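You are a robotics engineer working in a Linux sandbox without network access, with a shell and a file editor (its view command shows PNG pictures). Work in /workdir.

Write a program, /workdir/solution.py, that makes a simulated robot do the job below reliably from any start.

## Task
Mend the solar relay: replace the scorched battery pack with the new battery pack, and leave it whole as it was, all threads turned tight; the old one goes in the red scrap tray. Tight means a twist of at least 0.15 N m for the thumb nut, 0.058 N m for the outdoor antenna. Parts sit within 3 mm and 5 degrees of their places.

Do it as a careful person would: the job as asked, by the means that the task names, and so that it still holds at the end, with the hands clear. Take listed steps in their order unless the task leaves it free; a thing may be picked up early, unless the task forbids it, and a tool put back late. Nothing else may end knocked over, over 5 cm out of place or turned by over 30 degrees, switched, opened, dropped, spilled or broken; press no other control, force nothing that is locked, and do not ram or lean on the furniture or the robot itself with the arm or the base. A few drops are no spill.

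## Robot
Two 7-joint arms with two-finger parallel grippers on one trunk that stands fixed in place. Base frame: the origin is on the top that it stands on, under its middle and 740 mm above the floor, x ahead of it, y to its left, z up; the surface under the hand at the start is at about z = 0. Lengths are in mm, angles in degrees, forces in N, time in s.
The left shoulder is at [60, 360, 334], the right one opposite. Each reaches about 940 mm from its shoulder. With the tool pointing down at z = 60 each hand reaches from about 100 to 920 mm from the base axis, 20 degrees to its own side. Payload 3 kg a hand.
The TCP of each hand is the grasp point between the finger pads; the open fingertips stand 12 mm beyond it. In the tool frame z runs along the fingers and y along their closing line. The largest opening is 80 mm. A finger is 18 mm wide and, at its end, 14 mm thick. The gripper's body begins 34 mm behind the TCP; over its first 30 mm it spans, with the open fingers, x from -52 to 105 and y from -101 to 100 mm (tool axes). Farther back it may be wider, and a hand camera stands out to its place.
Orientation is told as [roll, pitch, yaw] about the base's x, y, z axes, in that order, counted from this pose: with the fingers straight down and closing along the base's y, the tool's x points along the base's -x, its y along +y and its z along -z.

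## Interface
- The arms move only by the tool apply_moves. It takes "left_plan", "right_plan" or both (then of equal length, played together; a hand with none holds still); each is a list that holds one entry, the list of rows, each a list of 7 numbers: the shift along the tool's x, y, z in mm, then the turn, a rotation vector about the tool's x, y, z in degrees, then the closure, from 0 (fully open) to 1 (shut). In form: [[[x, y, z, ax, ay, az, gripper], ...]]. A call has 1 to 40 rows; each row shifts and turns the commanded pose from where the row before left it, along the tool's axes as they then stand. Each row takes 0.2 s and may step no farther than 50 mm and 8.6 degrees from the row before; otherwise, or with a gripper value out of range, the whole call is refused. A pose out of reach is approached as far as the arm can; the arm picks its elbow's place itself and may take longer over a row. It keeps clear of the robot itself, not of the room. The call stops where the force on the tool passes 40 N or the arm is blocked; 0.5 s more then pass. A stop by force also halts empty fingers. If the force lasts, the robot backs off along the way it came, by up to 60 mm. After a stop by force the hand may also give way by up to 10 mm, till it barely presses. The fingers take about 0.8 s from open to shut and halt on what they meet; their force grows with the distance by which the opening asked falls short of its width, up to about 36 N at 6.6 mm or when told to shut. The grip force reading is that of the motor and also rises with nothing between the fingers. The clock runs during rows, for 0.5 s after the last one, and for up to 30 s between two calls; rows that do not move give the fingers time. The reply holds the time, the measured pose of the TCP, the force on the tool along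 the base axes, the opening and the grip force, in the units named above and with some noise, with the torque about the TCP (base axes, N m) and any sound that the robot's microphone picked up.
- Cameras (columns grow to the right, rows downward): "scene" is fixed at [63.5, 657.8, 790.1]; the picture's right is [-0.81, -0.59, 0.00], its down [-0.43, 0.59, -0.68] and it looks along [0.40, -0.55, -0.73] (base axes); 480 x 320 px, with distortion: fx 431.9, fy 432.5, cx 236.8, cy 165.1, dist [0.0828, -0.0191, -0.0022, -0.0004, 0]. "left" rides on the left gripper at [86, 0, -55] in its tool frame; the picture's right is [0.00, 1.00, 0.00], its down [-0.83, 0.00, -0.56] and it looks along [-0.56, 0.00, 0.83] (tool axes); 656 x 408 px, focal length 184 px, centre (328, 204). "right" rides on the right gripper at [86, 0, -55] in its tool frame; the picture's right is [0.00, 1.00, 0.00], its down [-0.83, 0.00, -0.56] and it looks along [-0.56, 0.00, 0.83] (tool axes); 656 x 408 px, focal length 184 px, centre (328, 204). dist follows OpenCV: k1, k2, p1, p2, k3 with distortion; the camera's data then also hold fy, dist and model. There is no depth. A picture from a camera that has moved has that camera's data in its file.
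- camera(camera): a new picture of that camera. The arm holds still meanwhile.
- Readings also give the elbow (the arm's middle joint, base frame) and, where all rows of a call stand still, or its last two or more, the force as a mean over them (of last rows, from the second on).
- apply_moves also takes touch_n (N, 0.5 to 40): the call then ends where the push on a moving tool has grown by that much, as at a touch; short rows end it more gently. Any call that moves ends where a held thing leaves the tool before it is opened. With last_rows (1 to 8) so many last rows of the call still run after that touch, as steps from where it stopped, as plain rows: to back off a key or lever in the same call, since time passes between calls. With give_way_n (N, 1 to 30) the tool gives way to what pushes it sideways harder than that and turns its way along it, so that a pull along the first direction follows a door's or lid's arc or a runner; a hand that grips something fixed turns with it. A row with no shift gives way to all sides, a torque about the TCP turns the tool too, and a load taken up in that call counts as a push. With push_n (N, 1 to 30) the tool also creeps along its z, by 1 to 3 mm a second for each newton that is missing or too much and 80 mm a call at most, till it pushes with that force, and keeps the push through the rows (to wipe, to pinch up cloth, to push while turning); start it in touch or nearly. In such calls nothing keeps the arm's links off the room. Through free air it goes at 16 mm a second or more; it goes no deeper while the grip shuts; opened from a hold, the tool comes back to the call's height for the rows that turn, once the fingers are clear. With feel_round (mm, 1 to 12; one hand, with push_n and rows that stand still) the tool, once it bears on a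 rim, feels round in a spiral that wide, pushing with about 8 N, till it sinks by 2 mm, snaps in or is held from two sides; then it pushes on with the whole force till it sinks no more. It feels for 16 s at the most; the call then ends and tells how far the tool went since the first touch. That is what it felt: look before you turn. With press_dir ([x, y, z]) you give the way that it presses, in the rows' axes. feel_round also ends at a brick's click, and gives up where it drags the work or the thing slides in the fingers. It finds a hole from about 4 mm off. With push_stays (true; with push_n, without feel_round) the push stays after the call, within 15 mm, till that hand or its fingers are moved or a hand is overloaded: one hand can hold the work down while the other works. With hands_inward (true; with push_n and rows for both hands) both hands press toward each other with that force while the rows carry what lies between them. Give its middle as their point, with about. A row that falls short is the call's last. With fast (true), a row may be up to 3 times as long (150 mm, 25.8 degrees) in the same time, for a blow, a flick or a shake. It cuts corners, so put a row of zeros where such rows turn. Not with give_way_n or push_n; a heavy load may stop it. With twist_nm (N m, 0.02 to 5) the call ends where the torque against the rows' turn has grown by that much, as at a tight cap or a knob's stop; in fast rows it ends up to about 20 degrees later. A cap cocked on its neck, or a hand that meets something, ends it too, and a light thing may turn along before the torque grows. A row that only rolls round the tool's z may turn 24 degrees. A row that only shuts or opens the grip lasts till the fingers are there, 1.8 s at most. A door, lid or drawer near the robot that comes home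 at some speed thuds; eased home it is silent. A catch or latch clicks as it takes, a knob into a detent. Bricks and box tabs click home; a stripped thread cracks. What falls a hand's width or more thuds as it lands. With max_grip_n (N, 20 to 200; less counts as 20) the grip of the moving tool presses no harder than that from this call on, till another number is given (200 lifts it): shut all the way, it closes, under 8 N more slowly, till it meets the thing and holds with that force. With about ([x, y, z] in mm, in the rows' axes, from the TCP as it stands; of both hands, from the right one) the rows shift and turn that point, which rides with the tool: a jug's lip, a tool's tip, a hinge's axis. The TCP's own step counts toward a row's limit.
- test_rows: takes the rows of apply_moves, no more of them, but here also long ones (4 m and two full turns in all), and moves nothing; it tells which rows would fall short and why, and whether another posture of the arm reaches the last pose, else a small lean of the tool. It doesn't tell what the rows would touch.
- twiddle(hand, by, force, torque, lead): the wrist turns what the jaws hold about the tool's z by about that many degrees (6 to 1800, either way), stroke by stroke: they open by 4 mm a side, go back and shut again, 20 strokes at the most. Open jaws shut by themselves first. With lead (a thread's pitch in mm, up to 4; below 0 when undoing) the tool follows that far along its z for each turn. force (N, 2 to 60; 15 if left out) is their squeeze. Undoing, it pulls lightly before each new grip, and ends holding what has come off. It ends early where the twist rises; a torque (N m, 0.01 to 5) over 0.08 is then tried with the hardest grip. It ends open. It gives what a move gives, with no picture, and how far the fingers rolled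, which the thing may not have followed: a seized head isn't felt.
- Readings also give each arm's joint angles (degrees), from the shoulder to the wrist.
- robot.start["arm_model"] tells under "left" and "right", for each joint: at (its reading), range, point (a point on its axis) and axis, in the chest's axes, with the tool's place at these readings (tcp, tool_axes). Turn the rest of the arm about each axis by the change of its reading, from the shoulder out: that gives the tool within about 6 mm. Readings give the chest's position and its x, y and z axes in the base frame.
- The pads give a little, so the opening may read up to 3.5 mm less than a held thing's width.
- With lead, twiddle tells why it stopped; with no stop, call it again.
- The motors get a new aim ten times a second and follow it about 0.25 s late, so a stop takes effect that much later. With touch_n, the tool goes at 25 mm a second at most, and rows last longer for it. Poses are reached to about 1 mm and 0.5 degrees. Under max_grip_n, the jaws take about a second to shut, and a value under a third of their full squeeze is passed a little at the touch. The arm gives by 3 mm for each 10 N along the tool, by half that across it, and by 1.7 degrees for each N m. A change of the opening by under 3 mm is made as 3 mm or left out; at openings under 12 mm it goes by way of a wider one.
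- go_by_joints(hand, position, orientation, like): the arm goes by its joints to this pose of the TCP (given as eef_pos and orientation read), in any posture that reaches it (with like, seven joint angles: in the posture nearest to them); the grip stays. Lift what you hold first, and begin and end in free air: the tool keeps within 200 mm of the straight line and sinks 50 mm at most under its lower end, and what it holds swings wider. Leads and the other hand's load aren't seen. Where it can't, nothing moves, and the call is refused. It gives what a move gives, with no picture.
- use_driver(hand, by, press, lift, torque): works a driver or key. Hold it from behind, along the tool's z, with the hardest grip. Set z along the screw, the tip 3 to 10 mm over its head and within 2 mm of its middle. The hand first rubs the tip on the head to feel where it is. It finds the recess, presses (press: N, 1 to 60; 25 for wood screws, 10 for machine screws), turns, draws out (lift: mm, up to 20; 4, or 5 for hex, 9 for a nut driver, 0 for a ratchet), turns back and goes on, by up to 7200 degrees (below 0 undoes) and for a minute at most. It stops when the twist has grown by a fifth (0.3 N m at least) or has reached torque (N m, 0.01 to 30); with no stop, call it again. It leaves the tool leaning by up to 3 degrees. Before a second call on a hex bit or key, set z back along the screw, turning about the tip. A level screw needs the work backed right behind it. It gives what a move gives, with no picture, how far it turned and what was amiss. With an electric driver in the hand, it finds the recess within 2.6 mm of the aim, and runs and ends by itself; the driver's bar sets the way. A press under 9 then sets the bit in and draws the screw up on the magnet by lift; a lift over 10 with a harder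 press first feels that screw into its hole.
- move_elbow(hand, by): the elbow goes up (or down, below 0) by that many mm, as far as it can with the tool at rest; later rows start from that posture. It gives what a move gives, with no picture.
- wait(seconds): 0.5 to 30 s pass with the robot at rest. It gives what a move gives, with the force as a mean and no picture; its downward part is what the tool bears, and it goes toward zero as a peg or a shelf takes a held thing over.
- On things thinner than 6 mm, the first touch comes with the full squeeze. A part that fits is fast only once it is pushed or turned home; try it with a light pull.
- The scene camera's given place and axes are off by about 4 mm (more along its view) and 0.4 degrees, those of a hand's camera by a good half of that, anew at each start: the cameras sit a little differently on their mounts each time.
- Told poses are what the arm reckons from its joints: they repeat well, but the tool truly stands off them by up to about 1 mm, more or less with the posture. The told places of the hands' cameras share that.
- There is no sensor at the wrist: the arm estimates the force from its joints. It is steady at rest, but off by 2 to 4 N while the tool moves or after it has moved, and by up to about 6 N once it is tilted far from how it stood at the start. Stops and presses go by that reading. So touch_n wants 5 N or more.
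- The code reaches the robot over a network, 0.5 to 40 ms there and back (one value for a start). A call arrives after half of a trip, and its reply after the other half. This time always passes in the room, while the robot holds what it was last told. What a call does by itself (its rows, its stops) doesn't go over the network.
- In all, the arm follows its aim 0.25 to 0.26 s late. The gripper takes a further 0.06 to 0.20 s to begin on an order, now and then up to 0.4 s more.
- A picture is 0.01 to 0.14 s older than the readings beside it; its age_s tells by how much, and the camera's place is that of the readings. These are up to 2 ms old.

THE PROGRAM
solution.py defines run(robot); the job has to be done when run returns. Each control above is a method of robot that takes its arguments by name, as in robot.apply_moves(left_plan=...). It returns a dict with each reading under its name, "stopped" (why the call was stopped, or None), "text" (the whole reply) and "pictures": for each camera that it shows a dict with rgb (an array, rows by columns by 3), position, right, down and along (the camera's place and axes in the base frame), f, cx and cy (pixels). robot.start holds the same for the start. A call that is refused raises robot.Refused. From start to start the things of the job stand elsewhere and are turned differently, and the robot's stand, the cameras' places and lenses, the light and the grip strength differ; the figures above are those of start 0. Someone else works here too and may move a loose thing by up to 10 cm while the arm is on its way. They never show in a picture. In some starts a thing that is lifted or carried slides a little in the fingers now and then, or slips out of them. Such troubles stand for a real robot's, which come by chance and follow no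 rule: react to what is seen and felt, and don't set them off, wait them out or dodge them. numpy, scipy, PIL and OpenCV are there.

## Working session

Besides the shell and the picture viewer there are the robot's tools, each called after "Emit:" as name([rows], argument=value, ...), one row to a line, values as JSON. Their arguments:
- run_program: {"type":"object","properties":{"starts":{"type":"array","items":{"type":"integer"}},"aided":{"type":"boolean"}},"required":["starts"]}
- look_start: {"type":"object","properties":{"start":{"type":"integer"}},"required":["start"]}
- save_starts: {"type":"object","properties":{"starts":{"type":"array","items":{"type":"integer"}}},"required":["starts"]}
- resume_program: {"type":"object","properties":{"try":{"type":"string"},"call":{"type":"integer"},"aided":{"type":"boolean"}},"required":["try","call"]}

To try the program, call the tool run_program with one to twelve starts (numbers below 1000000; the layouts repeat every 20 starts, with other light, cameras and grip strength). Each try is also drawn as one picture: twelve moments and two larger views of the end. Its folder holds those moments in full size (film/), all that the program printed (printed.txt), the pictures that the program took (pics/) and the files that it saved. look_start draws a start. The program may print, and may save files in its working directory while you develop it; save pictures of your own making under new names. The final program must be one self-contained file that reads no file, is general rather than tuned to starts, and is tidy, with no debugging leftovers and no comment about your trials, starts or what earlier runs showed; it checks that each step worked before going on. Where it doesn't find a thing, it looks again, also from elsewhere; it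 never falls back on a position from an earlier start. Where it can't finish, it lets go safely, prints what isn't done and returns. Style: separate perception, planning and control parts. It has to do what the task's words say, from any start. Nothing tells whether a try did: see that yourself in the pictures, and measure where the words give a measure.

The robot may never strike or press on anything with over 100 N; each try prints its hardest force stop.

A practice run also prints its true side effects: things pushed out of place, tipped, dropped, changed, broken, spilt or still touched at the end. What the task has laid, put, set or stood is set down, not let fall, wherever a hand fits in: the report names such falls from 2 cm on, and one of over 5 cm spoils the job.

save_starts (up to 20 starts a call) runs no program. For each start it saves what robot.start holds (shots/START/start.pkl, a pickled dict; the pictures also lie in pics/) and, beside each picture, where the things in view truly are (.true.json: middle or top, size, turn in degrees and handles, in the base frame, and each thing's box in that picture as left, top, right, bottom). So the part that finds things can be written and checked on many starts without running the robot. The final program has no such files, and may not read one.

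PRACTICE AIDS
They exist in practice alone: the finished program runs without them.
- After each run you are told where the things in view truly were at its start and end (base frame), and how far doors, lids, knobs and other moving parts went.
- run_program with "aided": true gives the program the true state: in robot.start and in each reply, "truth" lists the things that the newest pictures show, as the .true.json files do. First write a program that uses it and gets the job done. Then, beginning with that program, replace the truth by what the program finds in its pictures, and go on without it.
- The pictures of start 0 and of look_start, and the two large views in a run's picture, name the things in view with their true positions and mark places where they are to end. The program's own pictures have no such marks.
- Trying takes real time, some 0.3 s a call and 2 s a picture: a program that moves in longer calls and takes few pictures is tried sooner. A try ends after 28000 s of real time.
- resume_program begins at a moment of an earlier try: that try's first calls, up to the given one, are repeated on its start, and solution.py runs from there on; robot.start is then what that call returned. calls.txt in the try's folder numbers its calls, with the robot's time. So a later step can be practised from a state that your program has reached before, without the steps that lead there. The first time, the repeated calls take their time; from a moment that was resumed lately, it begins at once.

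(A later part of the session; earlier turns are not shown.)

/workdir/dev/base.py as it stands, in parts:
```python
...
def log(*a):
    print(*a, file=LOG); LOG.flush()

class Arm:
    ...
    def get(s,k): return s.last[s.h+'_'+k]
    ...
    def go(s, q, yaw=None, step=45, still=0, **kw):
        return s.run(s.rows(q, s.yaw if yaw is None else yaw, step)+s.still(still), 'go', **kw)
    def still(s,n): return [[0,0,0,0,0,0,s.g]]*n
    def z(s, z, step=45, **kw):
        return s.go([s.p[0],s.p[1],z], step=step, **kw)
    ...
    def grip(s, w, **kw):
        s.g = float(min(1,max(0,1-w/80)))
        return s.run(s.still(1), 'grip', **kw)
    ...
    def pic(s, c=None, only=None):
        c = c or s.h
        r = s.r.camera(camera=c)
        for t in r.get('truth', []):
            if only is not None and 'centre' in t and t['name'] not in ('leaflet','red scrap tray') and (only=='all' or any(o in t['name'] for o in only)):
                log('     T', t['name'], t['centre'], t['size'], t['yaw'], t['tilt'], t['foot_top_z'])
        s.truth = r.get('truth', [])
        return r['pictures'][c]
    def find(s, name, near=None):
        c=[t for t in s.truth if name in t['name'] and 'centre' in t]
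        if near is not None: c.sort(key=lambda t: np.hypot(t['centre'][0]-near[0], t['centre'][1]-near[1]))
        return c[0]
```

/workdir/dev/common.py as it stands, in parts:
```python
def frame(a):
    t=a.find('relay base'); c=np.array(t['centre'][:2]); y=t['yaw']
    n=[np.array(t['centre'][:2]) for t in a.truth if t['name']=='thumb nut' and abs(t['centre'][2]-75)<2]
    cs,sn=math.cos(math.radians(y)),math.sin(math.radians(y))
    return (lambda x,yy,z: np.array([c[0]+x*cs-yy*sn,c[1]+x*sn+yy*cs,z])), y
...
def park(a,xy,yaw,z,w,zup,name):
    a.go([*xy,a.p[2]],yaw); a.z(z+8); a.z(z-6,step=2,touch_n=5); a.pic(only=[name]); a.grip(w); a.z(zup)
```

View /workdir/pics/m.png

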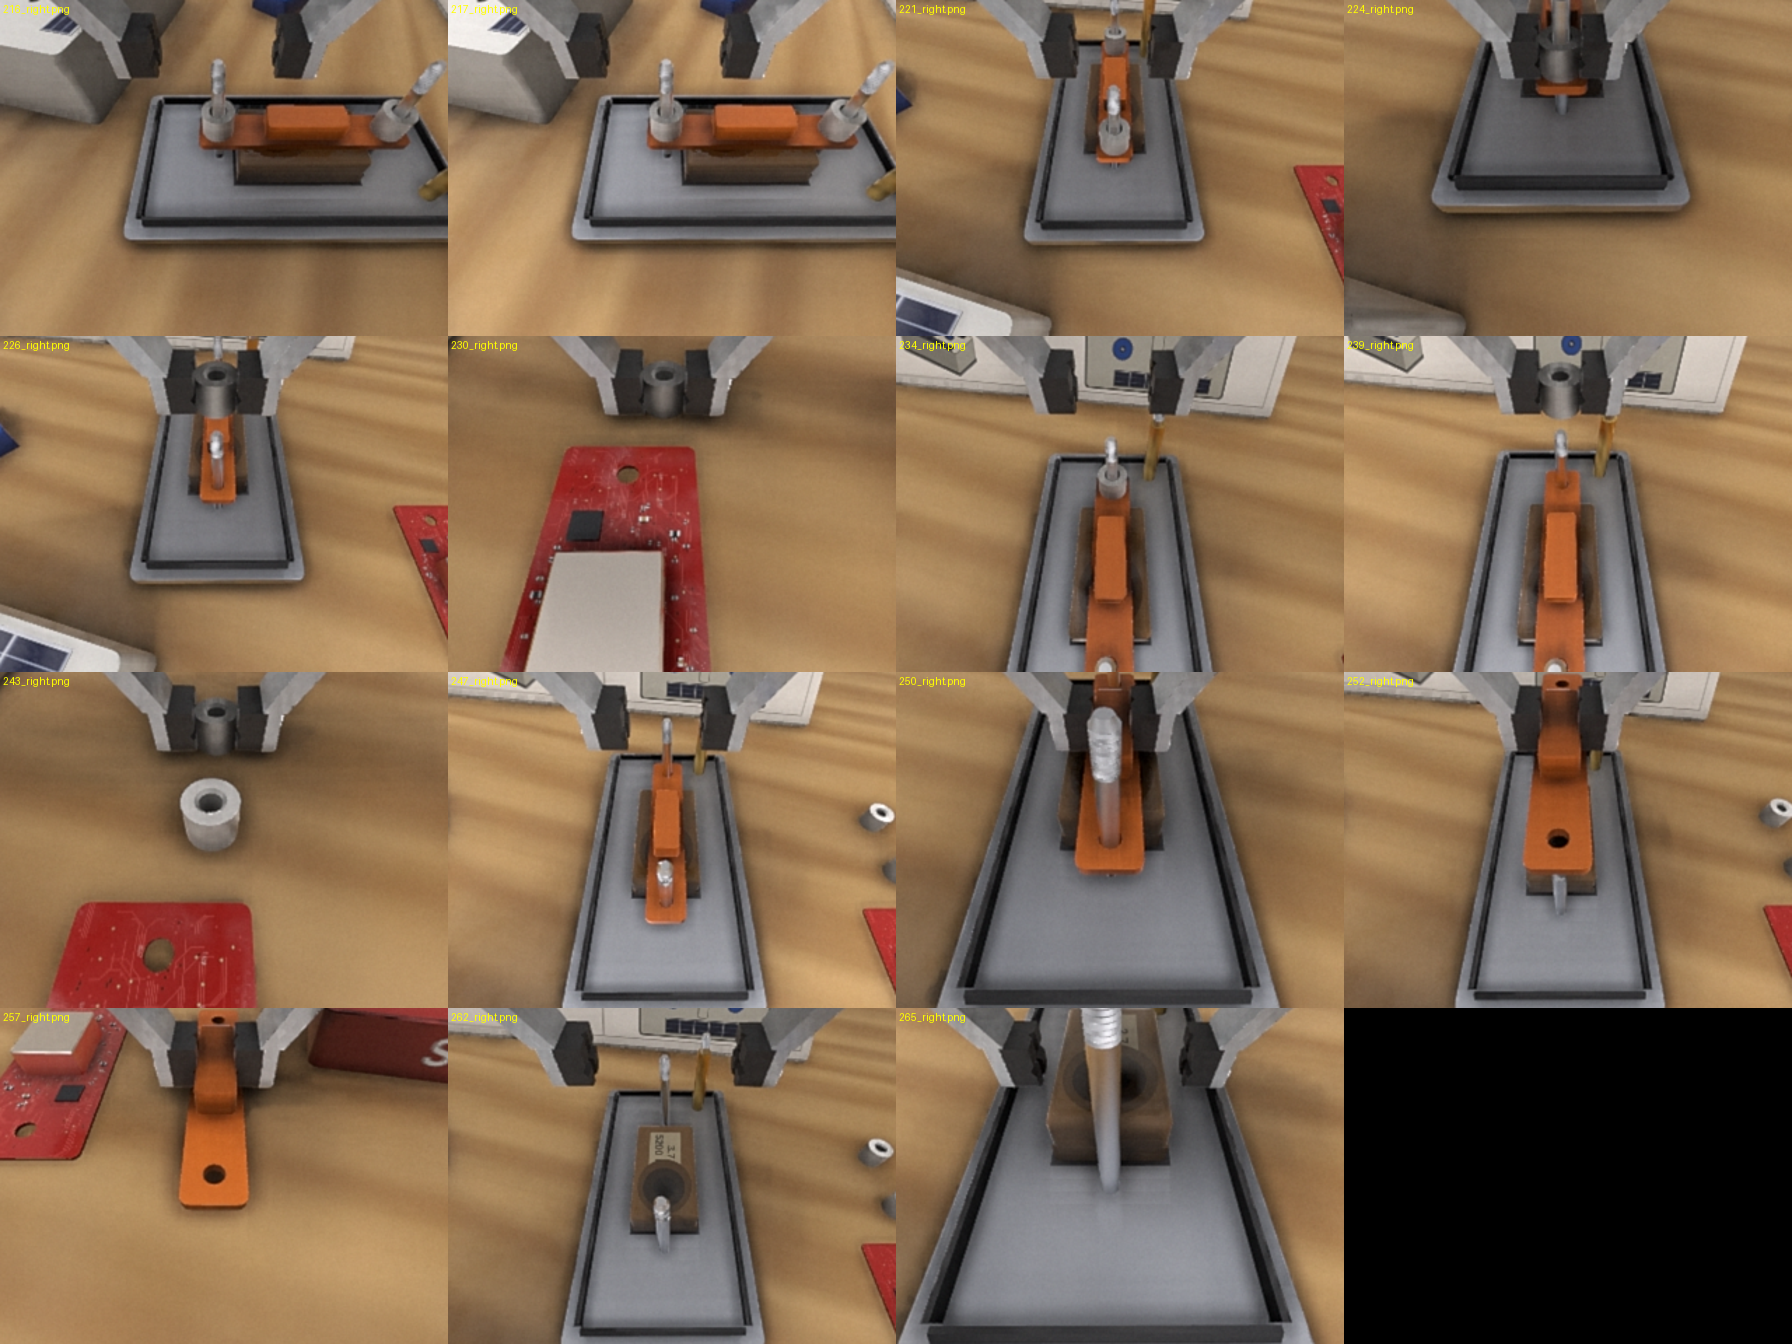

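```bash
cd /workdir; cat > dev/e10.py <<'EOF'
def run(robot):
    a = Arm(robot,'right')
    a.z(33.3); a.grip(0,max_grip_n=200); a.run(a.still(2)); a.pic(only=['base','scorched'])
    for k in range(4):
        a.z(a.p[2]+2,still=2); a.pic(only=['base','scorched'])
    a.z(55,step=5,still=2); a.pic(only=['base','scorched'])
    if a.find('relay base')['centre'][2]>39: return
    a.z(105,step=15); a.pic(only=['base','scorched'])
    park(a,(397,-251),4,27,55,120,'scorched')
    a.go([374,85,110],15); a.pic(only=['base']); F,y=frame(a)
    a.go(F(0,0,70)); a.pic()
    a.z(110); a.go(F(0,0,110),105); a.pic()
    a.go([346,286,110],63); a.pic(only=['new']); a.z(23,step=20,touch_n=8); a.grip(0); a.pic(); a.z(105,step=15); a.pic(only=['new'])
    a.go(F(0,0,105),y+180); a.pic(only=['new','base']); a.z(46,step=15,touch_n=8); a.pic()
    a.z(30,step=1.5,touch_n=6); a.pic(only=['new','base'])
EOF
cat dev/base.py dev/common.py dev/e10.py > solution.py
```

```text
(no output)
```

Emit:
resume_program(try="012_start0", call=229, aided=true)

```text
start 0: the program ran to its end; ended at 382 s after 42 calls; force stops 0; side effects: re pack is still touched; picture: runs/013_start0/film.png
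truly, at the start (base frame, mm): relay base middle [373.0, 83.0, 38.0], turned -167.0 degrees; solar cover middle [373.0, 83.0, 47.0], turned -167.0 degrees; new battery pack middle [346.0, 286.0, 10.0], turned -117.0 degrees; thumb nut middle [416.0, 93.0, 75.0], turned -167.0 degrees; thumb nut middle [330.0, 73.0, 75.0], turned -167.0 degrees; outdoor antenna middle [447.0, 74.0, 115.0], turned -167.0 degrees; red scrap tray top [397.0, -251.0, 4.0], turned -86.0 degrees; leaflet middle [614.0, 207.0, 133.0], turned -82.0 degrees; red scrap tray middle [397.0, -251.0, 12.0], turned -86.0 degrees
truly, at the end (base frame, mm): relay base middle [374.0, 84.0, 38.0], turned -165.0 degrees; short sleeve middle [440.0, -60.0, 7.0], turned -165.0 degrees; short sleeve middle [400.0, -70.0, 7.0], turned -165.0 degrees; radio board middle [321.0, -84.0, 6.0], turned -171.0 degrees; solar cover middle [195.0, 170.0, 37.0], turned -90.0 degrees; new battery pack middle [374.0, 84.0, 21.0], turned -165.0 degrees; thumb nut middle [199.0, -59.0, 8.0], turned 170.0 degrees; thumb nut middle [240.0, -58.0, 8.0], turned 148.0 degrees; outdoor antenna middle [539.0, -130.0, 48.0], turned 65.0 degrees; scorched battery pack middle [387.0, -6.0, 10.0], turned -166.0 degrees; leaflet middle [614.0, 207.0, 133.0], turned -82.0 degrees
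```

```bash
cd /workdir; cut -c1-150 runs/013*/log.txt; tail -2 runs/013*/calls.txt;  ls runs/013*/pics/*.png | xargs -n1 basename | tr '\n' ' '
```

```text
go 344.8 [374.6, 84.9, 33.7] [0.0, 0.0, 14.9] F [-2.0, -1.6, 0.6] Tz -0.01 w 54.2 0.0 J7 -0.5
grip 345.9 [374.5, 85.1, 33.7] [0.0, 0.0, 14.9] F [-2.07, -1.25, 0.9] Tz -0.01 w 37.4 35.9 J7 -0.5
mv 346.9 [374.5, 85.1, 33.7] [0.0, 0.0, 14.9] F [-2.25, -0.77, 0.9] Tz -0.01 w 37.4 36.2 J7 -0.5
     T relay base [374.0, 84.0, 38.0] [184.0, 100.0, 76.0] -165.0 0 [0.0, 76.0]
     T scorched battery pack [374.0, 84.0, 20.0] [68.0, 38.0, 20.0] -165.0 0 [10.0, 30.0]
go 348.0 [374.8, 84.6, 34.9] [0.0, 0.0, 14.9] F [-1.77, -1.26, -0.7] Tz -0.04 w 37.4 35.8 J7 -0.5 heard: pop
     T relay base [374.0, 84.0, 38.0] [184.0, 100.0, 76.0] -165.0 0 [0.0, 76.0]
     T scorched battery pack [374.0, 84.0, 21.0] [68.0, 38.0, 20.0] -165.0 0 [11.0, 31.0]
go 349.1 [374.7, 84.5, 36.6] [0.0, 0.0, 14.9] F [-1.61, -1.66, -0.09] Tz -0.03 w 37.4 36.0 J7 -0.4
     T relay base [374.0, 84.0, 38.0] [184.0, 100.0, 76.0] -165.0 0 [0.0, 76.0]
     T scorched battery pack [374.0, 84.0, 23.0] [68.0, 38.0, 20.0] -165.0 0 [13.0, 33.0]
go 350.3 [374.6, 84.7, 39.3] [0.0, 0.0, 14.9] F [-1.49, -2.04, 0.13] Tz -0.05 w 37.4 35.9 J7 -0.2
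     T relay base [374.0, 84.0, 38.0] [184.0, 100.0, 76.0] -165.0 0 [0.0, 76.0]
     T scorched battery pack [374.0, 84.0, 26.0] [68.0, 38.0, 20.0] -165.0 0 [16.0, 36.0]
go 351.4 [374.7, 84.5, 40.9] [0.0, 0.0, 14.9] F [-0.66, -2.05, -0.5] Tz -0.07 w 37.4 36.2 J7 -0.1
     T relay base [374.0, 84.0, 38.0] [184.0, 100.0, 76.0] -165.0 0 [0.0, 76.0]
     T scorched battery pack [374.0, 84.0, 27.0] [68.0, 38.0, 20.0] -165.0 0 [17.0, 37.0]
go 353.0 [374.7, 84.3, 55.0] [0.0, 0.0, 14.9] F [-0.6, -0.52, 0.13] Tz -0.05 w 37.4 36.2 J7 0.7
     T relay base [374.0, 84.0, 38.0] [184.0, 100.0, 76.0] -165.0 0 [0.0, 76.0]
     T scorched battery pack [374.0, 84.0, 42.0] [68.0, 38.0, 20.0] -165.0 0 [32.0, 52.0]
go 354.3 [373.7, 84.1, 105.4] [0.0, 0.0, 14.9] F [-0.4, 0.4, 0.9] Tz -0.09 w 37.4 36.4 J7 3.9
     T relay base [374.0, 84.0, 38.0] [184.0, 100.0, 76.0] -165.0 0 [0.0, 76.0]
     T scorched battery pack [373.0, 84.0, 92.0] [68.0, 38.0, 20.0] -165.0 0 [82.0, 102.0]
go 355.3 [381.3, -26.3, 104.9] [0.5, 0.1, 11.3] F [-0.4, -0.5, 1.5] Tz 0.01 w 0.0 18.2 J7 -4.8 stopped in row 3 (right hand): the held thing left the 
go 356.2 [380.8, -26.9, 34.5] [-0.1, 0.0, 11.3] F [-0.2, -1.3, 1.5] Tz 0.04 w 0.0 18.7 J7 -11.5
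go 357.4 [381.5, -26.2, 33.0] [-0.1, -0.1, 11.3] F [-0.5, -0.1, 1.8] Tz 0.0 w 0.0 18.7 J7 -11.8 stopped in row 3 (right hand): the force on the tool c
     T scorched battery pack [389.0, -18.0, 10.0] [68.0, 38.0, 20.0] -166.0 180 [0.0, 20.0]
grip 358.6 [381.5, -26.3, 33.0] [0.0, -0.1, 11.3] F [-0.52, 0.01, 1.42] Tz 0.03 w 54.8 0.0 J7 -11.8
go 359.5 [381.2, -26.7, 119.8] [0.1, 0.0, 11.3] F [-2.2, -1.7, -0.2] Tz 0.03 w 54.8 0.1 J7 -2.6
go 360.6 [374.6, 84.7, 110.1] [0.1, 0.3, 14.7] F [-1.4, 1.0, 1.1] Tz 0.02 w 54.8 0.1 J7 4.3
     T relay base [374.0, 84.0, 38.0] [184.0, 100.0, 76.0] -165.0 0 [0.0, 76.0]
go 361.4 [374.4, 83.4, 70.4] [0.3, 0.3, 14.7] F [-1.9, -0.6, 1.1] Tz 0.02 w 54.8 0.1 J7 1.4
go 362.2 [373.8, 83.6, 110.3] [0.2, 0.1, 15.0] F [-1.9, 0.6, 2.5] Tz -0.01 w 54.8 0.0 J7 3.9
go 365.1 [374.1, 83.6, 110.2] [0.1, 0.1, 105.0] F [-0.2, 0.9, 1.4] Tz 0.0 w 54.8 0.0 J7 -77.3
go 367.4 [345.8, 285.6, 109.9] [0.2, 0.1, 62.9] F [-1.1, 0.0, 1.7] Tz 0.09 w 54.8 0.0 J7 -16.8
     T new battery pack [346.0, 286.0, 10.0] [68.0, 38.0, 20.0] -117.0 0 [0.0, 20.0]
go 371.5 [346.0, 286.0, 23.5] [0.2, 0.0, 63.0] F [-3.1, 0.9, 1.2] Tz 0.01 w 54.8 0.1 J7 -19.3
grip 373.1 [346.1, 285.9, 23.4] [0.2, 0.0, 63.0] F [-3.01, 0.7, 1.24] Tz -0.01 w 37.4 35.5 J7 -19.3
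go 374.8 [345.8, 285.2, 106.3] [0.2, 0.0, 63.0] F [-2.4, -1.2, 0.1] Tz -0.03 w 37.4 35.7 J7 -16.7
     T new battery pack [346.0, 285.0, 93.0] [68.0, 38.0, 20.0] -117.0 0 [83.0, 103.0]
go 376.8 [373.2, 83.0, 105.1] [0.0, 0.1, 15.1] F [-2.1, 3.0, 2.8] Tz -0.04 w 37.4 36.1 J7 8.8
     T relay base [374.0, 84.0, 38.0] [184.0, 100.0, 76.0] -165.0 0 [0.0, 76.0]
     T new battery pack [373.0, 83.0, 92.0] [68.0, 38.0, 20.0] -165.0 0 [82.0, 102.0]
go 379.7 [374.0, 83.2, 46.2] [0.0, 0.1, 15.1] F [-2.2, 0.4, 2.5] Tz -0.03 w 37.4 35.6 J7 4.5
go 382.3 [374.3, 84.2, 34.5] [0.0, 0.1, 15.1] F [-1.3, 0.9, 3.5] Tz -0.05 w 37.4 35.4 J7 3.6 stopped in row 10 (right hand): the force on the tool cha
     T relay base [374.0, 84.0, 38.0] [184.0, 100.0, 76.0] -165.0 0 [0.0, 76.0]
     T new battery pack [374.0, 84.0, 21.0] [68.0, 38.0, 20.0] -165.0 0 [11.0, 31.0]
270 382.3 s apply_moves
271 382.3 s camera
272_right.png 274_right.png 276_right.png 278_right.png 280_right.png 282_right.png 284_right.png 288_right.png 292_right.png 294_right.png 298_right.png 300_right.png 303_right.png 305_right.png 307_right.png 309_right.png 312_right.png 
```

```bash
cd /workdir; python3 dev/mont.py 013 272 284 288 292 294 298 300 303 305 307 309 312 -s 1.4 -x 168,70,488,310 -c 4; grep "held thing" runs/013*/log.txt
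```

```text
go 355.3 [381.3, -26.3, 104.9] [0.5, 0.1, 11.3] F [-0.4, -0.5, 1.5] Tz 0.01 w 0.0 18.2 J7 -4.8 stopped in row 3 (right hand): the held thing left the tool; the commanded pose is now the measured one
```

View /workdir/pics/m.png

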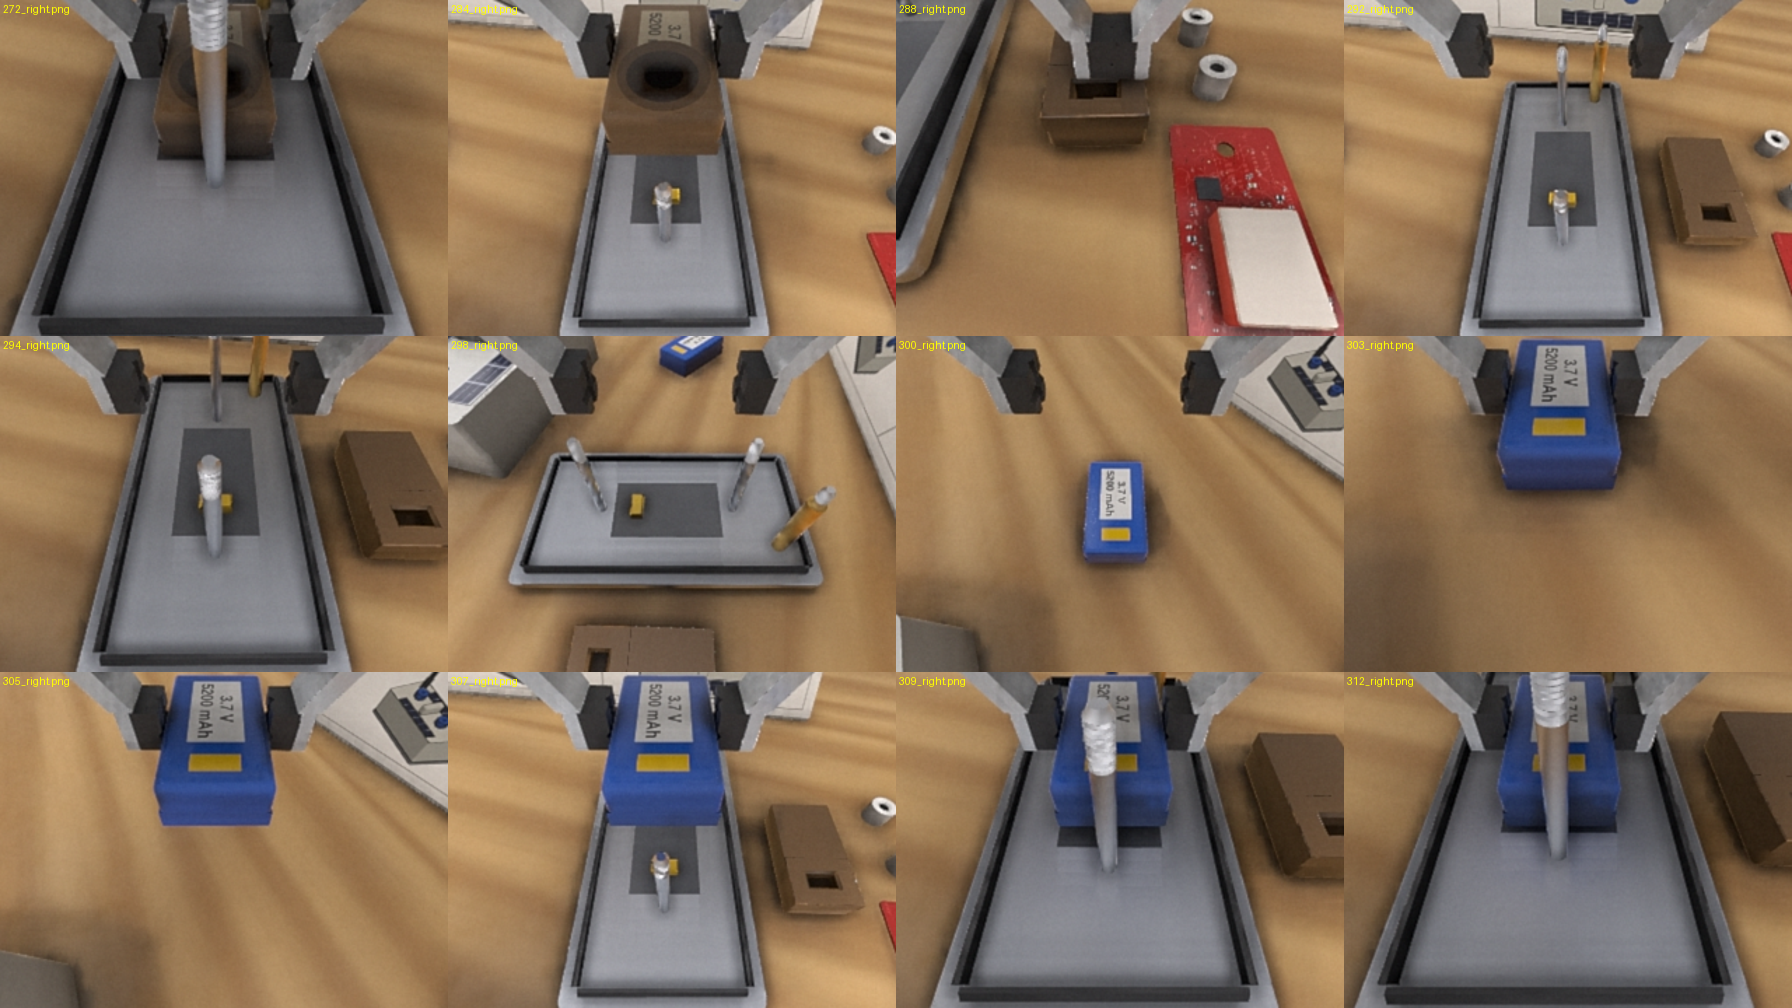

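```bash
cd /workdir; cat > dev/e11.py <<'EOF'
def tr(a,name):
    for t in a.last.get('truth',[]):
        if name in t['name'] and 'centre' in t: return t
def run(robot):
    a = Arm(robot,'left'); 
    a.truth=robot.start['truth']
    t=a.find('new battery')
    c=t['centre']; az=math.degrees(math.atan2(c[1]-360,c[0]-60))
    a.go([c[0]+30,c[1],300],0); a.pic(only=['new']); t=a.find('new battery'); c=t['centre']
    y=(t['yaw']-az+40+90)%180-90+az-40
    a.go([c[0],c[1],210],y); a.grip(54); a.pic(only=['new']); t=a.find('new battery'); c=t['centre']
    y=(t['yaw']-az+40+90)%180-90+az-40
    a.go([c[0],c[1],210],y)
    for zg in (23,14):
        a.z(60); a.z(zg,step=20,touch_n=8); a.grip(0,max_grip_n=200); a.z(210)
        p=a.p.copy()
        for k in range(6):
            a.go(p+[0,-180,0] if k%2==0 else p); t=tr(a,'new battery')
            log('   rel',zg, None if t is None else (np.round(np.array(t['centre'])-a.get('eef_pos'),0).tolist(), t['tilt']))
            if a.last['stopped']: a.pic(only=['new']); return
        a.pic(only=['new'])
        a.z(zg+8); a.z(zg-5,step=2,touch_n=5); a.grip(54); a.z(60)
EOF
cat dev/base.py dev/e11.py > solution.py
```

```text
(no output)
```

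Emit:
run_program(starts=[0,20,40,60,80,100,11,31,51,14,34,54], aided=true)

```text
start 0: the program ran to its end; ended at 48 s after 36 calls; force stops 0; side effects: none; picture: runs/014_start0/film.png
truly, at the start (base frame, mm): relay base middle [373.0, 83.0, 38.0], turned -167.0 degrees; solar cover middle [373.0, 83.0, 47.0], turned -167.0 degrees; new battery pack middle [346.0, 286.0, 10.0], turned -117.0 degrees; thumb nut middle [416.0, 93.0, 75.0], turned -167.0 degrees; thumb nut middle [330.0, 73.0, 75.0], turned -167.0 degrees; outdoor antenna middle [447.0, 74.0, 115.0], turned -167.0 degrees; red scrap tray top [397.0, -251.0, 4.0], turned -86.0 degrees; leaflet middle [614.0, 207.0, 133.0], turned -82.0 degrees; red scrap tray middle [397.0, -251.0, 12.0], turned -86.0 degrees
truly, at the end (base frame, mm): relay base middle [373.0, 83.0, 38.0], turned -167.0 degrees; solar cover middle [373.0, 83.0, 47.0], turned -167.0 degrees; new battery pack middle [345.0, 285.0, 10.0], turned -117.0 degrees; thumb nut middle [416.0, 93.0, 75.0], turned -167.0 degrees; outdoor antenna middle [447.0, 74.0, 115.0], turned -167.0 degrees; red scrap tray top [397.0, -251.0, 4.0], turned -86.0 degrees; leaflet middle [614.0, 207.0, 133.0], turned -82.0 degrees; red scrap tray middle [397.0, -251.0, 12.0], turned -86.0 degrees

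start 20: the program ran to its end; ended at 48 s after 36 calls; force stops 1, the hardest at 40 N; side effects: none; picture: runs/014_start20/film.png
truly, at the start (base frame, mm): relay base middle [373.0, 83.0, 38.0], turned -167.0 degrees; solar cover middle [373.0, 83.0, 47.0], turned -167.0 degrees; new battery pack middle [346.0, 286.0, 10.0], turned -117.0 degrees; thumb nut middle [416.0, 93.0, 75.0], turned -167.0 degrees; thumb nut middle [330.0, 73.0, 75.0], turned -167.0 degrees; outdoor antenna middle [447.0, 74.0, 115.0], turned -167.0 degrees; red scrap tray top [397.0, -251.0, 4.0], turned -86.0 degrees; leaflet middle [614.0, 207.0, 133.0], turned -82.0 degrees; red scrap tray middle [397.0, -251.0, 12.0], turned -86.0 degrees
truly, at the end (base frame, mm): relay base middle [373.0, 83.0, 38.0], turned -167.0 degrees; solar cover middle [373.0, 83.0, 47.0], turned -167.0 degrees; new battery pack middle [295.0, 255.0, 10.0], turned -116.0 degrees; thumb nut middle [416.0, 93.0, 75.0], turned -167.0 degrees; thumb nut middle [330.0, 73.0, 75.0], turned -167.0 degrees; outdoor antenna middle [447.0, 74.0, 115.0], turned -167.0 degrees; red scrap tray top [397.0, -251.0, 4.0], turned -86.0 degrees; leaflet middle [614.0, 207.0, 133.0], turned -82.0 degrees; red scrap tray middle [397.0, -251.0, 12.0], turned -86.0 degrees

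start 40: the program ran to its end; ended at 50 s after 36 calls; force stops 0; side effects: none; picture: runs/014_start40/film.png
truly, at the start (base frame, mm): relay base middle [373.0, 83.0, 38.0], turned -167.0 degrees; solar cover middle [373.0, 83.0, 47.0], turned -167.0 degrees; new battery pack middle [346.0, 285.0, 10.0], turned -117.0 degrees; thumb nut middle [416.0, 93.0, 75.0], turned -167.0 degrees; thumb nut middle [330.0, 73.0, 75.0], turned -167.0 degrees; outdoor antenna middle [447.0, 74.0, 115.0], turned -167.0 degrees; red scrap tray top [397.0, -251.0, 4.0], turned -86.0 degrees; leaflet middle [614.0, 206.0, 133.0], turned -82.0 degrees; red scrap tray middle [397.0, -251.0, 12.0], turned -86.0 degrees
truly, at the end (base frame, mm): relay base middle [373.0, 83.0, 38.0], turned -167.0 degrees; solar cover middle [373.0, 83.0, 47.0], turned -167.0 degrees; new battery pack middle [346.0, 286.0, 10.0], turned -117.0 degrees; thumb nut middle [416.0, 93.0, 75.0], turned -167.0 degrees; thumb nut middle [330.0, 73.0, 75.0], turned -167.0 degrees; outdoor antenna middle [447.0, 74.0, 115.0], turned -167.0 degrees; red scrap tray top [397.0, -251.0, 4.0], turned -86.0 degrees; leaflet middle [614.0, 206.0, 133.0], turned -82.0 degrees; red scrap tray middle [397.0, -251.0, 12.0], turned -86.0 degrees

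start 60: the program ran to its end; ended at 50 s after 36 calls; force stops 0; side effects: none; picture: runs/014_start60/film.png
truly, at the start (base frame, mm): relay base middle [373.0, 83.0, 38.0], turned -167.0 degrees; solar cover middle [373.0, 83.0, 47.0], turned -167.0 degrees; new battery pack middle [346.0, 286.0, 10.0], turned -117.0 degrees; thumb nut middle [416.0, 93.0, 75.0], turned -167.0 degrees; thumb nut middle [330.0, 73.0, 75.0], turned -167.0 degrees; outdoor antenna middle [447.0, 74.0, 115.0], turned -167.0 degrees; red scrap tray top [397.0, -251.0, 4.0], turned -86.0 degrees; leaflet middle [614.0, 207.0, 133.0], turned -82.0 degrees; red scrap tray middle [397.0, -251.0, 12.0], turned -86.0 degrees
truly, at the end (base frame, mm): relay base middle [373.0, 83.0, 38.0], turned -167.0 degrees; solar cover middle [373.0, 83.0, 47.0], turned -167.0 degrees; new battery pack middle [345.0, 285.0, 10.0], turned -117.0 degrees; thumb nut middle [416.0, 93.0, 75.0], turned -167.0 degrees; thumb nut middle [330.0, 73.0, 75.0], turned -167.0 degrees; outdoor antenna middle [447.0, 74.0, 115.0], turned -167.0 degrees; red scrap tray top [397.0, -251.0, 4.0], turned -86.0 degrees; leaflet middle [614.0, 207.0, 133.0], turned -82.0 degrees; red scrap tray middle [397.0, -251.0, 12.0], turned -86.0 degrees

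start 80: the program crashed; ended at 0 s after 0 calls; force stops 0; side effects: none; picture: runs/014_start80/film.png
truly, at the start (base frame, mm): relay base middle [373.0, 83.0, 38.0], turned -167.0 degrees; solar cover middle [373.0, 83.0, 47.0], turned -167.0 degrees; thumb nut middle [416.0, 93.0, 75.0], turned -167.0 degrees; thumb nut middle [330.0, 73.0, 75.0], turned -167.0 degrees; outdoor antenna middle [447.0, 74.0, 115.0], turned -167.0 degrees; red scrap tray top [397.0, -251.0, 4.0], turned -86.0 degrees; leaflet middle [614.0, 206.0, 133.0], turned -82.0 degrees; red scrap tray middle [397.0, -251.0, 12.0], turned -86.0 degrees
truly, at the end (base frame, mm): relay base middle [373.0, 83.0, 38.0], turned -167.0 degrees; solar cover middle [373.0, 83.0, 47.0], turned -167.0 degrees; thumb nut middle [416.0, 93.0, 75.0], turned -167.0 degrees; thumb nut middle [330.0, 73.0, 75.0], turned -167.0 degrees; outdoor antenna middle [447.0, 74.0, 115.0], turned -167.0 degrees; red scrap tray top [397.0, -251.0, 4.0], turned -86.0 degrees; leaflet middle [614.0, 206.0, 133.0], turned -82.0 degrees; red scrap tray middle [397.0, -251.0, 12.0], turned -86.0 degrees
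Traceback (most recent call last):
  File "solution.py", line 78, in run
    t=a.find('new battery')
  File "solution.py", line 71, in find
    return c[0]
           ~^^^
IndexError: list index out of range

start 100: the program ran to its end; ended at 50 s after 36 calls; force stops 0; side effects: none; picture: runs/014_start100/film.png
truly, at the start (base frame, mm): relay base middle [373.0, 83.0, 38.0], turned -167.0 degrees; solar cover middle [373.0, 83.0, 47.0], turned -167.0 degrees; new battery pack middle [346.0, 286.0, 10.0], turned -117.0 degrees; thumb nut middle [416.0, 93.0, 75.0], turned -167.0 degrees; thumb nut middle [330.0, 73.0, 75.0], turned -167.0 degrees; outdoor antenna middle [447.0, 74.0, 115.0], turned -167.0 degrees; red scrap tray top [397.0, -251.0, 4.0], turned -86.0 degrees; leaflet middle [614.0, 207.0, 133.0], turned -82.0 degrees; red scrap tray middle [397.0, -251.0, 12.0], turned -86.0 degrees
truly, at the end (base frame, mm): relay base middle [373.0, 83.0, 38.0], turned -167.0 degrees; solar cover middle [373.0, 83.0, 47.0], turned -167.0 degrees; new battery pack middle [442.0, 295.0, 10.0], turned -130.0 degrees; thumb nut middle [416.0, 93.0, 75.0], turned -167.0 degrees; thumb nut middle [330.0, 73.0, 75.0], turned -167.0 degrees; outdoor antenna middle [447.0, 74.0, 115.0], turned -167.0 degrees; red scrap tray top [397.0, -251.0, 4.0], turned -86.0 degrees; leaflet middle [614.0, 207.0, 133.0], turned -82.0 degrees; red scrap tray middle [397.0, -251.0, 12.0], turned -86.0 degrees

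start 11: the program ran to its end; ended at 46 s after 36 calls; force stops 0; side effects: none; picture: runs/014_start11/film.png
truly, at the start (base frame, mm): relay base middle [349.0, 88.0, 38.0], turned -99.0 degrees; solar cover middle [349.0, 88.0, 47.0], turned -99.0 degrees; new battery pack middle [430.0, 301.0, 10.0], turned 17.0 degrees; thumb nut middle [356.0, 132.0, 75.0], turned -99.0 degrees; thumb nut middle [342.0, 45.0, 75.0], turned -99.0 degrees; outdoor antenna middle [386.0, 153.0, 115.0], turned -99.0 degrees; red scrap tray top [408.0, -233.0, 4.0], turned -79.0 degrees; leaflet middle [663.0, 69.0, 133.0], turned -90.0 degrees; red scrap tray middle [408.0, -233.0, 12.0], turned -79.0 degrees
truly, at the end (base frame, mm): relay base middle [349.0, 88.0, 38.0], turned -99.0 degrees; solar cover middle [349.0, 88.0, 47.0], turned -99.0 degrees; new battery pack middle [431.0, 301.0, 10.0], turned 17.0 degrees; thumb nut middle [356.0, 132.0, 75.0], turned -99.0 degrees; thumb nut middle [342.0, 45.0, 75.0], turned -99.0 degrees; outdoor antenna middle [386.0, 153.0, 115.0], turned -99.0 degrees; red scrap tray top [408.0, -233.0, 4.0], turned -79.0 degrees; leaflet middle [663.0, 69.0, 133.0], turned -90.0 degrees; red scrap tray middle [408.0, -233.0, 12.0], turned -79.0 degrees

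start 31: the program ran to its end; ended at 46 s after 36 calls; force stops 0; side effects: none; picture: runs/014_start31/film.png
truly, at the start (base frame, mm): relay base middle [349.0, 88.0, 38.0], turned -99.0 degrees; solar cover middle [349.0, 88.0, 47.0], turned -99.0 degrees; new battery pack middle [430.0, 301.0, 10.0], turned 17.0 degrees; thumb nut middle [356.0, 132.0, 75.0], turned -99.0 degrees; thumb nut middle [342.0, 45.0, 75.0], turned -99.0 degrees; outdoor antenna middle [386.0, 153.0, 115.0], turned -99.0 degrees; leaflet middle [663.0, 69.0, 133.0], turned -90.0 degrees; red scrap tray middle [408.0, -233.0, 12.0], turned -79.0 degrees
truly, at the end (base frame, mm): relay base middle [349.0, 88.0, 38.0], turned -99.0 degrees; solar cover middle [349.0, 88.0, 47.0], turned -99.0 degrees; new battery pack middle [431.0, 301.0, 10.0], turned 17.0 degrees; thumb nut middle [356.0, 132.0, 75.0], turned -99.0 degrees; thumb nut middle [342.0, 45.0, 75.0], turned -99.0 degrees; outdoor antenna middle [386.0, 153.0, 115.0], turned -99.0 degrees; leaflet middle [663.0, 69.0, 133.0], turned -90.0 degrees; red scrap tray middle [408.0, -233.0, 12.0], turned -79.0 degrees

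start 51: the program ran to its end; ended at 42 s after 36 calls; force stops 0; side effects: none; picture: runs/014_start51/film.png
truly, at the start (base frame, mm): relay base middle [349.0, 88.0, 38.0], turned -99.0 degrees; solar cover middle [349.0, 88.0, 47.0], turned -99.0 degrees; new battery pack middle [430.0, 301.0, 10.0], turned 17.0 degrees; thumb nut middle [356.0, 132.0, 75.0], turned -99.0 degrees; thumb nut middle [342.0, 45.0, 75.0], turned -99.0 degrees; outdoor antenna middle [386.0, 153.0, 115.0], turned -99.0 degrees; red scrap tray top [408.0, -233.0, 4.0], turned -79.0 degrees; leaflet middle [663.0, 69.0, 133.0], turned -90.0 degrees; red scrap tray middle [408.0, -233.0, 12.0], turned -79.0 degrees
truly, at the end (base frame, mm): relay base middle [349.0, 88.0, 38.0], turned -99.0 degrees; solar cover middle [349.0, 88.0, 47.0], turned -99.0 degrees; new battery pack middle [432.0, 302.0, 10.0], turned 17.0 degrees; thumb nut middle [356.0, 132.0, 75.0], turned -99.0 degrees; thumb nut middle [342.0, 45.0, 75.0], turned -99.0 degrees; outdoor antenna middle [386.0, 153.0, 115.0], turned -99.0 degrees; red scrap tray top [408.0, -233.0, 4.0], turned -79.0 degrees; leaflet middle [663.0, 69.0, 133.0], turned -90.0 degrees; red scrap tray middle [408.0, -233.0, 12.0], turned -79.0 degrees

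start 14: the program ran to its end; ended at 51 s after 36 calls; force stops 0; side effects: none; picture: runs/014_start14/film.png
truly, at the start (base frame, mm): relay base middle [365.0, 67.0, 38.0], turned -93.0 degrees; solar cover middle [365.0, 67.0, 47.0], turned -93.0 degrees; new battery pack middle [432.0, 249.0, 10.0], turned 156.0 degrees; thumb nut middle [367.0, 111.0, 75.0], turned -93.0 degrees; thumb nut middle [362.0, 23.0, 75.0], turned -93.0 degrees; outdoor antenna middle [395.0, 135.0, 115.0], turned -93.0 degrees; red scrap tray top [324.0, -364.0, 4.0], turned -79.0 degrees; leaflet middle [657.0, -48.0, 133.0], turned -96.0 degrees; red scrap tray middle [324.0, -364.0, 12.0], turned -79.0 degrees
truly, at the end (base frame, mm): relay base middle [365.0, 67.0, 38.0], turned -93.0 degrees; solar cover middle [365.0, 67.0, 47.0], turned -93.0 degrees; new battery pack middle [434.0, 250.0, 10.0], turned 156.0 degrees; thumb nut middle [367.0, 110.0, 75.0], turned -93.0 degrees; thumb nut middle [362.0, 23.0, 75.0], turned -93.0 degrees; outdoor antenna middle [395.0, 135.0, 115.0], turned -93.0 degrees; red scrap tray top [324.0, -364.0, 4.0], turned -79.0 degrees; leaflet middle [657.0, -48.0, 133.0], turned -96.0 degrees; red scrap tray middle [324.0, -364.0, 12.0], turned -79.0 degrees

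start 34: the program ran to its end; ended at 46 s after 36 calls; force stops 1, the hardest at 40 N; side effects: none; picture: runs/014_start34/film.png
truly, at the start (base frame, mm): relay base middle [365.0, 67.0, 38.0], turned -93.0 degrees; solar cover middle [365.0, 67.0, 47.0], turned -93.0 degrees; new battery pack middle [432.0, 249.0, 10.0], turned 156.0 degrees; thumb nut middle [367.0, 111.0, 75.0], turned -93.0 degrees; thumb nut middle [362.0, 23.0, 75.0], turned -93.0 degrees; outdoor antenna middle [395.0, 135.0, 115.0], turned -93.0 degrees; red scrap tray top [324.0, -364.0, 4.0], turned -79.0 degrees; leaflet middle [657.0, -48.0, 133.0], turned -96.0 degrees; red scrap tray middle [324.0, -364.0, 12.0], turned -79.0 degrees
truly, at the end (base frame, mm): relay base middle [364.0, 66.0, 38.0], turned -93.0 degrees; solar cover middle [364.0, 66.0, 47.0], turned -93.0 degrees; new battery pack middle [432.0, 249.0, 10.0], turned 156.0 degrees; thumb nut middle [367.0, 110.0, 75.0], turned -93.0 degrees; thumb nut middle [362.0, 22.0, 75.0], turned -93.0 degrees; outdoor antenna middle [395.0, 134.0, 115.0], turned -93.0 degrees; red scrap tray top [324.0, -364.0, 4.0], turned -79.0 degrees; leaflet middle [657.0, -48.0, 133.0], turned -96.0 degrees; red scrap tray middle [324.0, -364.0, 12.0], turned -79.0 degrees

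start 54: the program ran to its end; ended at 48 s after 36 calls; force stops 1, the hardest at 40 N; side effects: none; picture: runs/014_start54/film.png
truly, at the start (base frame, mm): relay base middle [365.0, 67.0, 38.0], turned -93.0 degrees; solar cover middle [365.0, 67.0, 47.0], turned -93.0 degrees; new battery pack middle [432.0, 249.0, 10.0], turned 156.0 degrees; thumb nut middle [367.0, 111.0, 75.0], turned -93.0 degrees; thumb nut middle [362.0, 23.0, 75.0], turned -93.0 degrees; outdoor antenna middle [395.0, 135.0, 115.0], turned -93.0 degrees; red scrap tray top [324.0, -364.0, 4.0], turned -79.0 degrees; leaflet middle [657.0, -48.0, 133.0], turned -96.0 degrees
truly, at the end (base frame, mm): relay base middle [365.0, 67.0, 38.0], turned -93.0 degrees; solar cover middle [365.0, 67.0, 47.0], turned -93.0 degrees; new battery pack middle [432.0, 249.0, 10.0], turned 156.0 degrees; thumb nut middle [367.0, 111.0, 75.0], turned -93.0 degrees; thumb nut middle [362.0, 23.0, 75.0], turned -93.0 degrees; outdoor antenna middle [395.0, 135.0, 115.0], turned -93.0 degrees; red scrap tray top [324.0, -364.0, 4.0], turned -79.0 degrees; leaflet middle [657.0, -48.0, 133.0], turned -96.0 degrees
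```

```bash
cd /workdir; for d in runs/01[4-9]* runs/02*; do echo $d; grep -e rel -e "T new" -e "held" $d/log.txt | cut -c1-60 | sed 's/   rel//; s/new battery pack//; s/\.0//g; s/\[68, 38, 20\]//' | tr -s ' ' | tr '\n' ';'; echo; done
```

```text
runs/014_start0
 T [346, 286, 10] [68, 38, 20; T [346, 286, 10] [68, 38, 20; 23 ([-0, 0, -12], 0); 23 ([-0, 0, -14], 0); 23 ([-1, 0, -13], 0); 23 ([-0, -0, -13], 0); 23 ([0, -0, -13], 0); 23 ([-1, -0, -14], 0); T [344, 286, 196] [68, 38, 2; 14 ([-1, -1, -4], 0); 14 ([-1, -0, -4], 0); 14 ([-1, -0, -4], 0); 14 ([-0, -0, -4], 0); 14 ([-1, 0, -4], 0); 14 ([-0, -0, -4], 0); T [345, 286, 206] [68, 38, 2;
runs/014_start100
 T [346, 286, 10] [68, 38, 20; T [346, 286, 10] [68, 38, 20; 23 ([96, 189, -200], 0); 23 ([96, 9, -199], 0); 23 ([97, 190, -200], 0); 23 ([96, 9, -200], 0); 23 ([96, 189, -200], 0); 23 ([96, 9, -200], 0); T [442, 295, 10] [68, 38, 20; 14 ([97, 189, -200], 0); 14 ([97, 9, -199], 0); 14 ([96, 189, -199], 0); 14 ([96, 9, -200], 0); 14 ([97, 190, -199], 0); 14 ([96, 9, -199], 0); T [442, 295, 10] [68, 38, 20;
runs/014_start11
 T [430, 301, 10] [68, 38, 20; T [430, 301, 10] [68, 38, 20; 23 ([1, 0, -13], 0); 23 ([1, 1, -14], 0); 23 ([1, 1, -13], 0); 23 ([1, 1, -13], 0); 23 ([1, 0, -13], 0); 23 ([1, 1, -13], 0); T [431, 302, 197] [68, 38, 2; 14 ([1, 1, -4], 0); 14 ([1, -0, -4], 0); 14 ([1, 1, -4], 0); 14 ([1, 1, -4], 0); 14 ([1, 1, -4], 0); 14 ([1, 0, -4], 0); T [430, 302, 206] [68, 38, 2;
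runs/014_start14
 T [432, 249, 10] [68, 38, 20; T [432, 249, 10] [68, 38, 20; 23 ([1, 0, -13], 0); 23 ([0, 0, -13], 0); 23 ([1, 0, -13], 0); 23 ([1, 1, -13], 1); 23 ([1, 0, -12], 1); 23 ([1, 0, -13], 1); T [433, 249, 197] [68, 38, 2; 14 ([1, 0, -15], 0); 14 ([1, 0, -14], 0); 14 ([2, 0, -14], 0); 14 ([2, 0, -15], 0); 14 ([1, 0, -14], 0); 14 ([1, 0, -14], 0); T [433, 249, 195] [68, 38, 2;
runs/014_start20
 T [346, 286, 10] [68, 38, 20; T [346, 286, 10] [68, 38, 20; 23 ([-50, 150, -200], 0); 23 ([-50, -31, -200], 0); 23 ([-51, 149, -200], 0); 23 ([-50, -31, -200], 0); 23 ([-50, 149, -200], 0); 23 ([-50, -31, -200], 0); T [295, 255, 10] [68, 38, 20; 14 ([-50, 150, -199], 0); 14 ([-50, -31, -200], 0); 14 ([-50, 149, -200], 0); 14 ([-50, -31, -200], 0); 14 ([-50, 150, -199], 0); 14 ([-51, -30, -200], 0); T [295, 255, 10] [68, 38, 20;
runs/014_start31
 T [430, 301, 10] [68, 38, 20; T [430, 301, 10] [68, 38, 20; 23 ([1, -0, -12], 0); 23 ([0, 0, -12], 0); 23 ([0, 0, -13], 0); 23 ([0, 1, -13], 0); 23 ([0, -0, -13], 0); 23 ([0, -0, -13], 0); T [430, 301, 197] [68, 38, 2; 14 ([1, 0, -4], 0); 14 ([0, -0, -3], 0); 14 ([0, 0, -3], 0); 14 ([1, -0, -4], 0); 14 ([0, 0, -3], 0); 14 ([1, 0, -4], 0); T [431, 301, 206] [68, 38, 2;
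runs/014_start34
 T [432, 249, 10] [68, 38, 20; T [432, 249, 10] [68, 38, 20; 23 ([1, 0, -14], 0); 23 ([1, -0, -14], 0); 23 ([1, -0, -14], 0); 23 ([1, -0, -14], 0); 23 ([1, 0, -14], 0); 23 ([1, 0, -14], 0); T [433, 248, 196] [68, 38, 2; 14 ([1, 0, -15], 0); 14 ([0, -0, -15], 0); 14 ([1, 0, -16], 0); 14 ([0, -0, -16], 0); 14 ([1, -0, -16], 0); 14 ([1, 0, -16], 0); T [433, 248, 194] [68, 38, 2;
runs/014_start40
 T [346, 285, 10] [68, 38, 20; T [346, 285, 10] [68, 38, 20; 23 ([0, 1, -14], 0); 23 ([0, 0, -14], 0); 23 ([0, -0, -18], 0); 23 ([0, 0, -18], 0); 23 ([-0, 0, -18], 0); 23 ([-0, 0, -18], 0); T [346, 286, 192] [68, 38, 2; 14 ([1, 0, -4], 0); 14 ([1, 1, -4], 0); 14 ([0, 0, -3], 0); 14 ([0, 1, -4], 0); 14 ([0, 0, -4], 0); 14 ([0, 1, -4], 0); T [346, 287, 206] [68, 38, 2;
runs/014_start51
 T [430, 301, 10] [68, 38, 20; T [430, 301, 10] [68, 38, 20; 23 ([0, 0, -13], 0); 23 ([0, -0, -13], 0); 23 ([1, 0, -13], 0); 23 ([1, 0, -13], 0); 23 ([1, -1, -13], 0); 23 ([1, -0, -12], 0); T [431, 301, 198] [68, 38, 2; 14 ([1, 0, -4], 0); 14 ([1, -0, -4], 0); 14 ([1, -0, -3], 0); 14 ([2, 0, -4], 0); 14 ([1, 0, -3], 0); 14 ([1, 0, -4], 0); T [430, 301, 206] [68, 38, 2;
runs/014_start54
 T [432, 249, 10] [68, 38, 20; T [432, 249, 10] [68, 38, 20; 23 ([1, 1, -13], 1); 23 ([1, -0, -14], 1); 23 ([1, -0, -13], 1); 23 ([-0, 0, -13], 1); 23 ([1, 0, -13], 1); 23 ([0, 0, -14], 1); T [432, 249, 196] [68, 38, 2; 14 ([0, 1, -17], 0); 14 ([0, 1, -16], 0); 14 ([-0, 0, -17], 0); 14 ([-0, 0, -16], 0); 14 ([-0, 1, -16], 0); 14 ([0, 1, -17], 0); T [432, 248, 193] [68, 38, 2;
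runs/014_start60
 T [346, 286, 10] [68, 38, 20; T [346, 286, 10] [68, 38, 20; 23 ([-0, -1, -12], 0); 23 ([-1, -0, -12], 0); 23 ([-1, -0, -12], 0); 23 ([-1, -1, -13], 0); 23 ([0, -1, -13], 0); 23 ([-1, -0, -13], 0); T [345, 286, 196] [68, 38, 2; 14 ([-0, -0, -4], 0); 14 ([-0, -1, -4], 0); 14 ([-1, -1, -4], 0); 14 ([-1, -0, -4], 0); 14 ([0, -1, -4], 0); 14 ([-1, -1, -4], 0); T [345, 285, 206] [68, 38, 2;
runs/014_start80

runs/02*
grep: runs/02*/log.txt: No such file or directory
```

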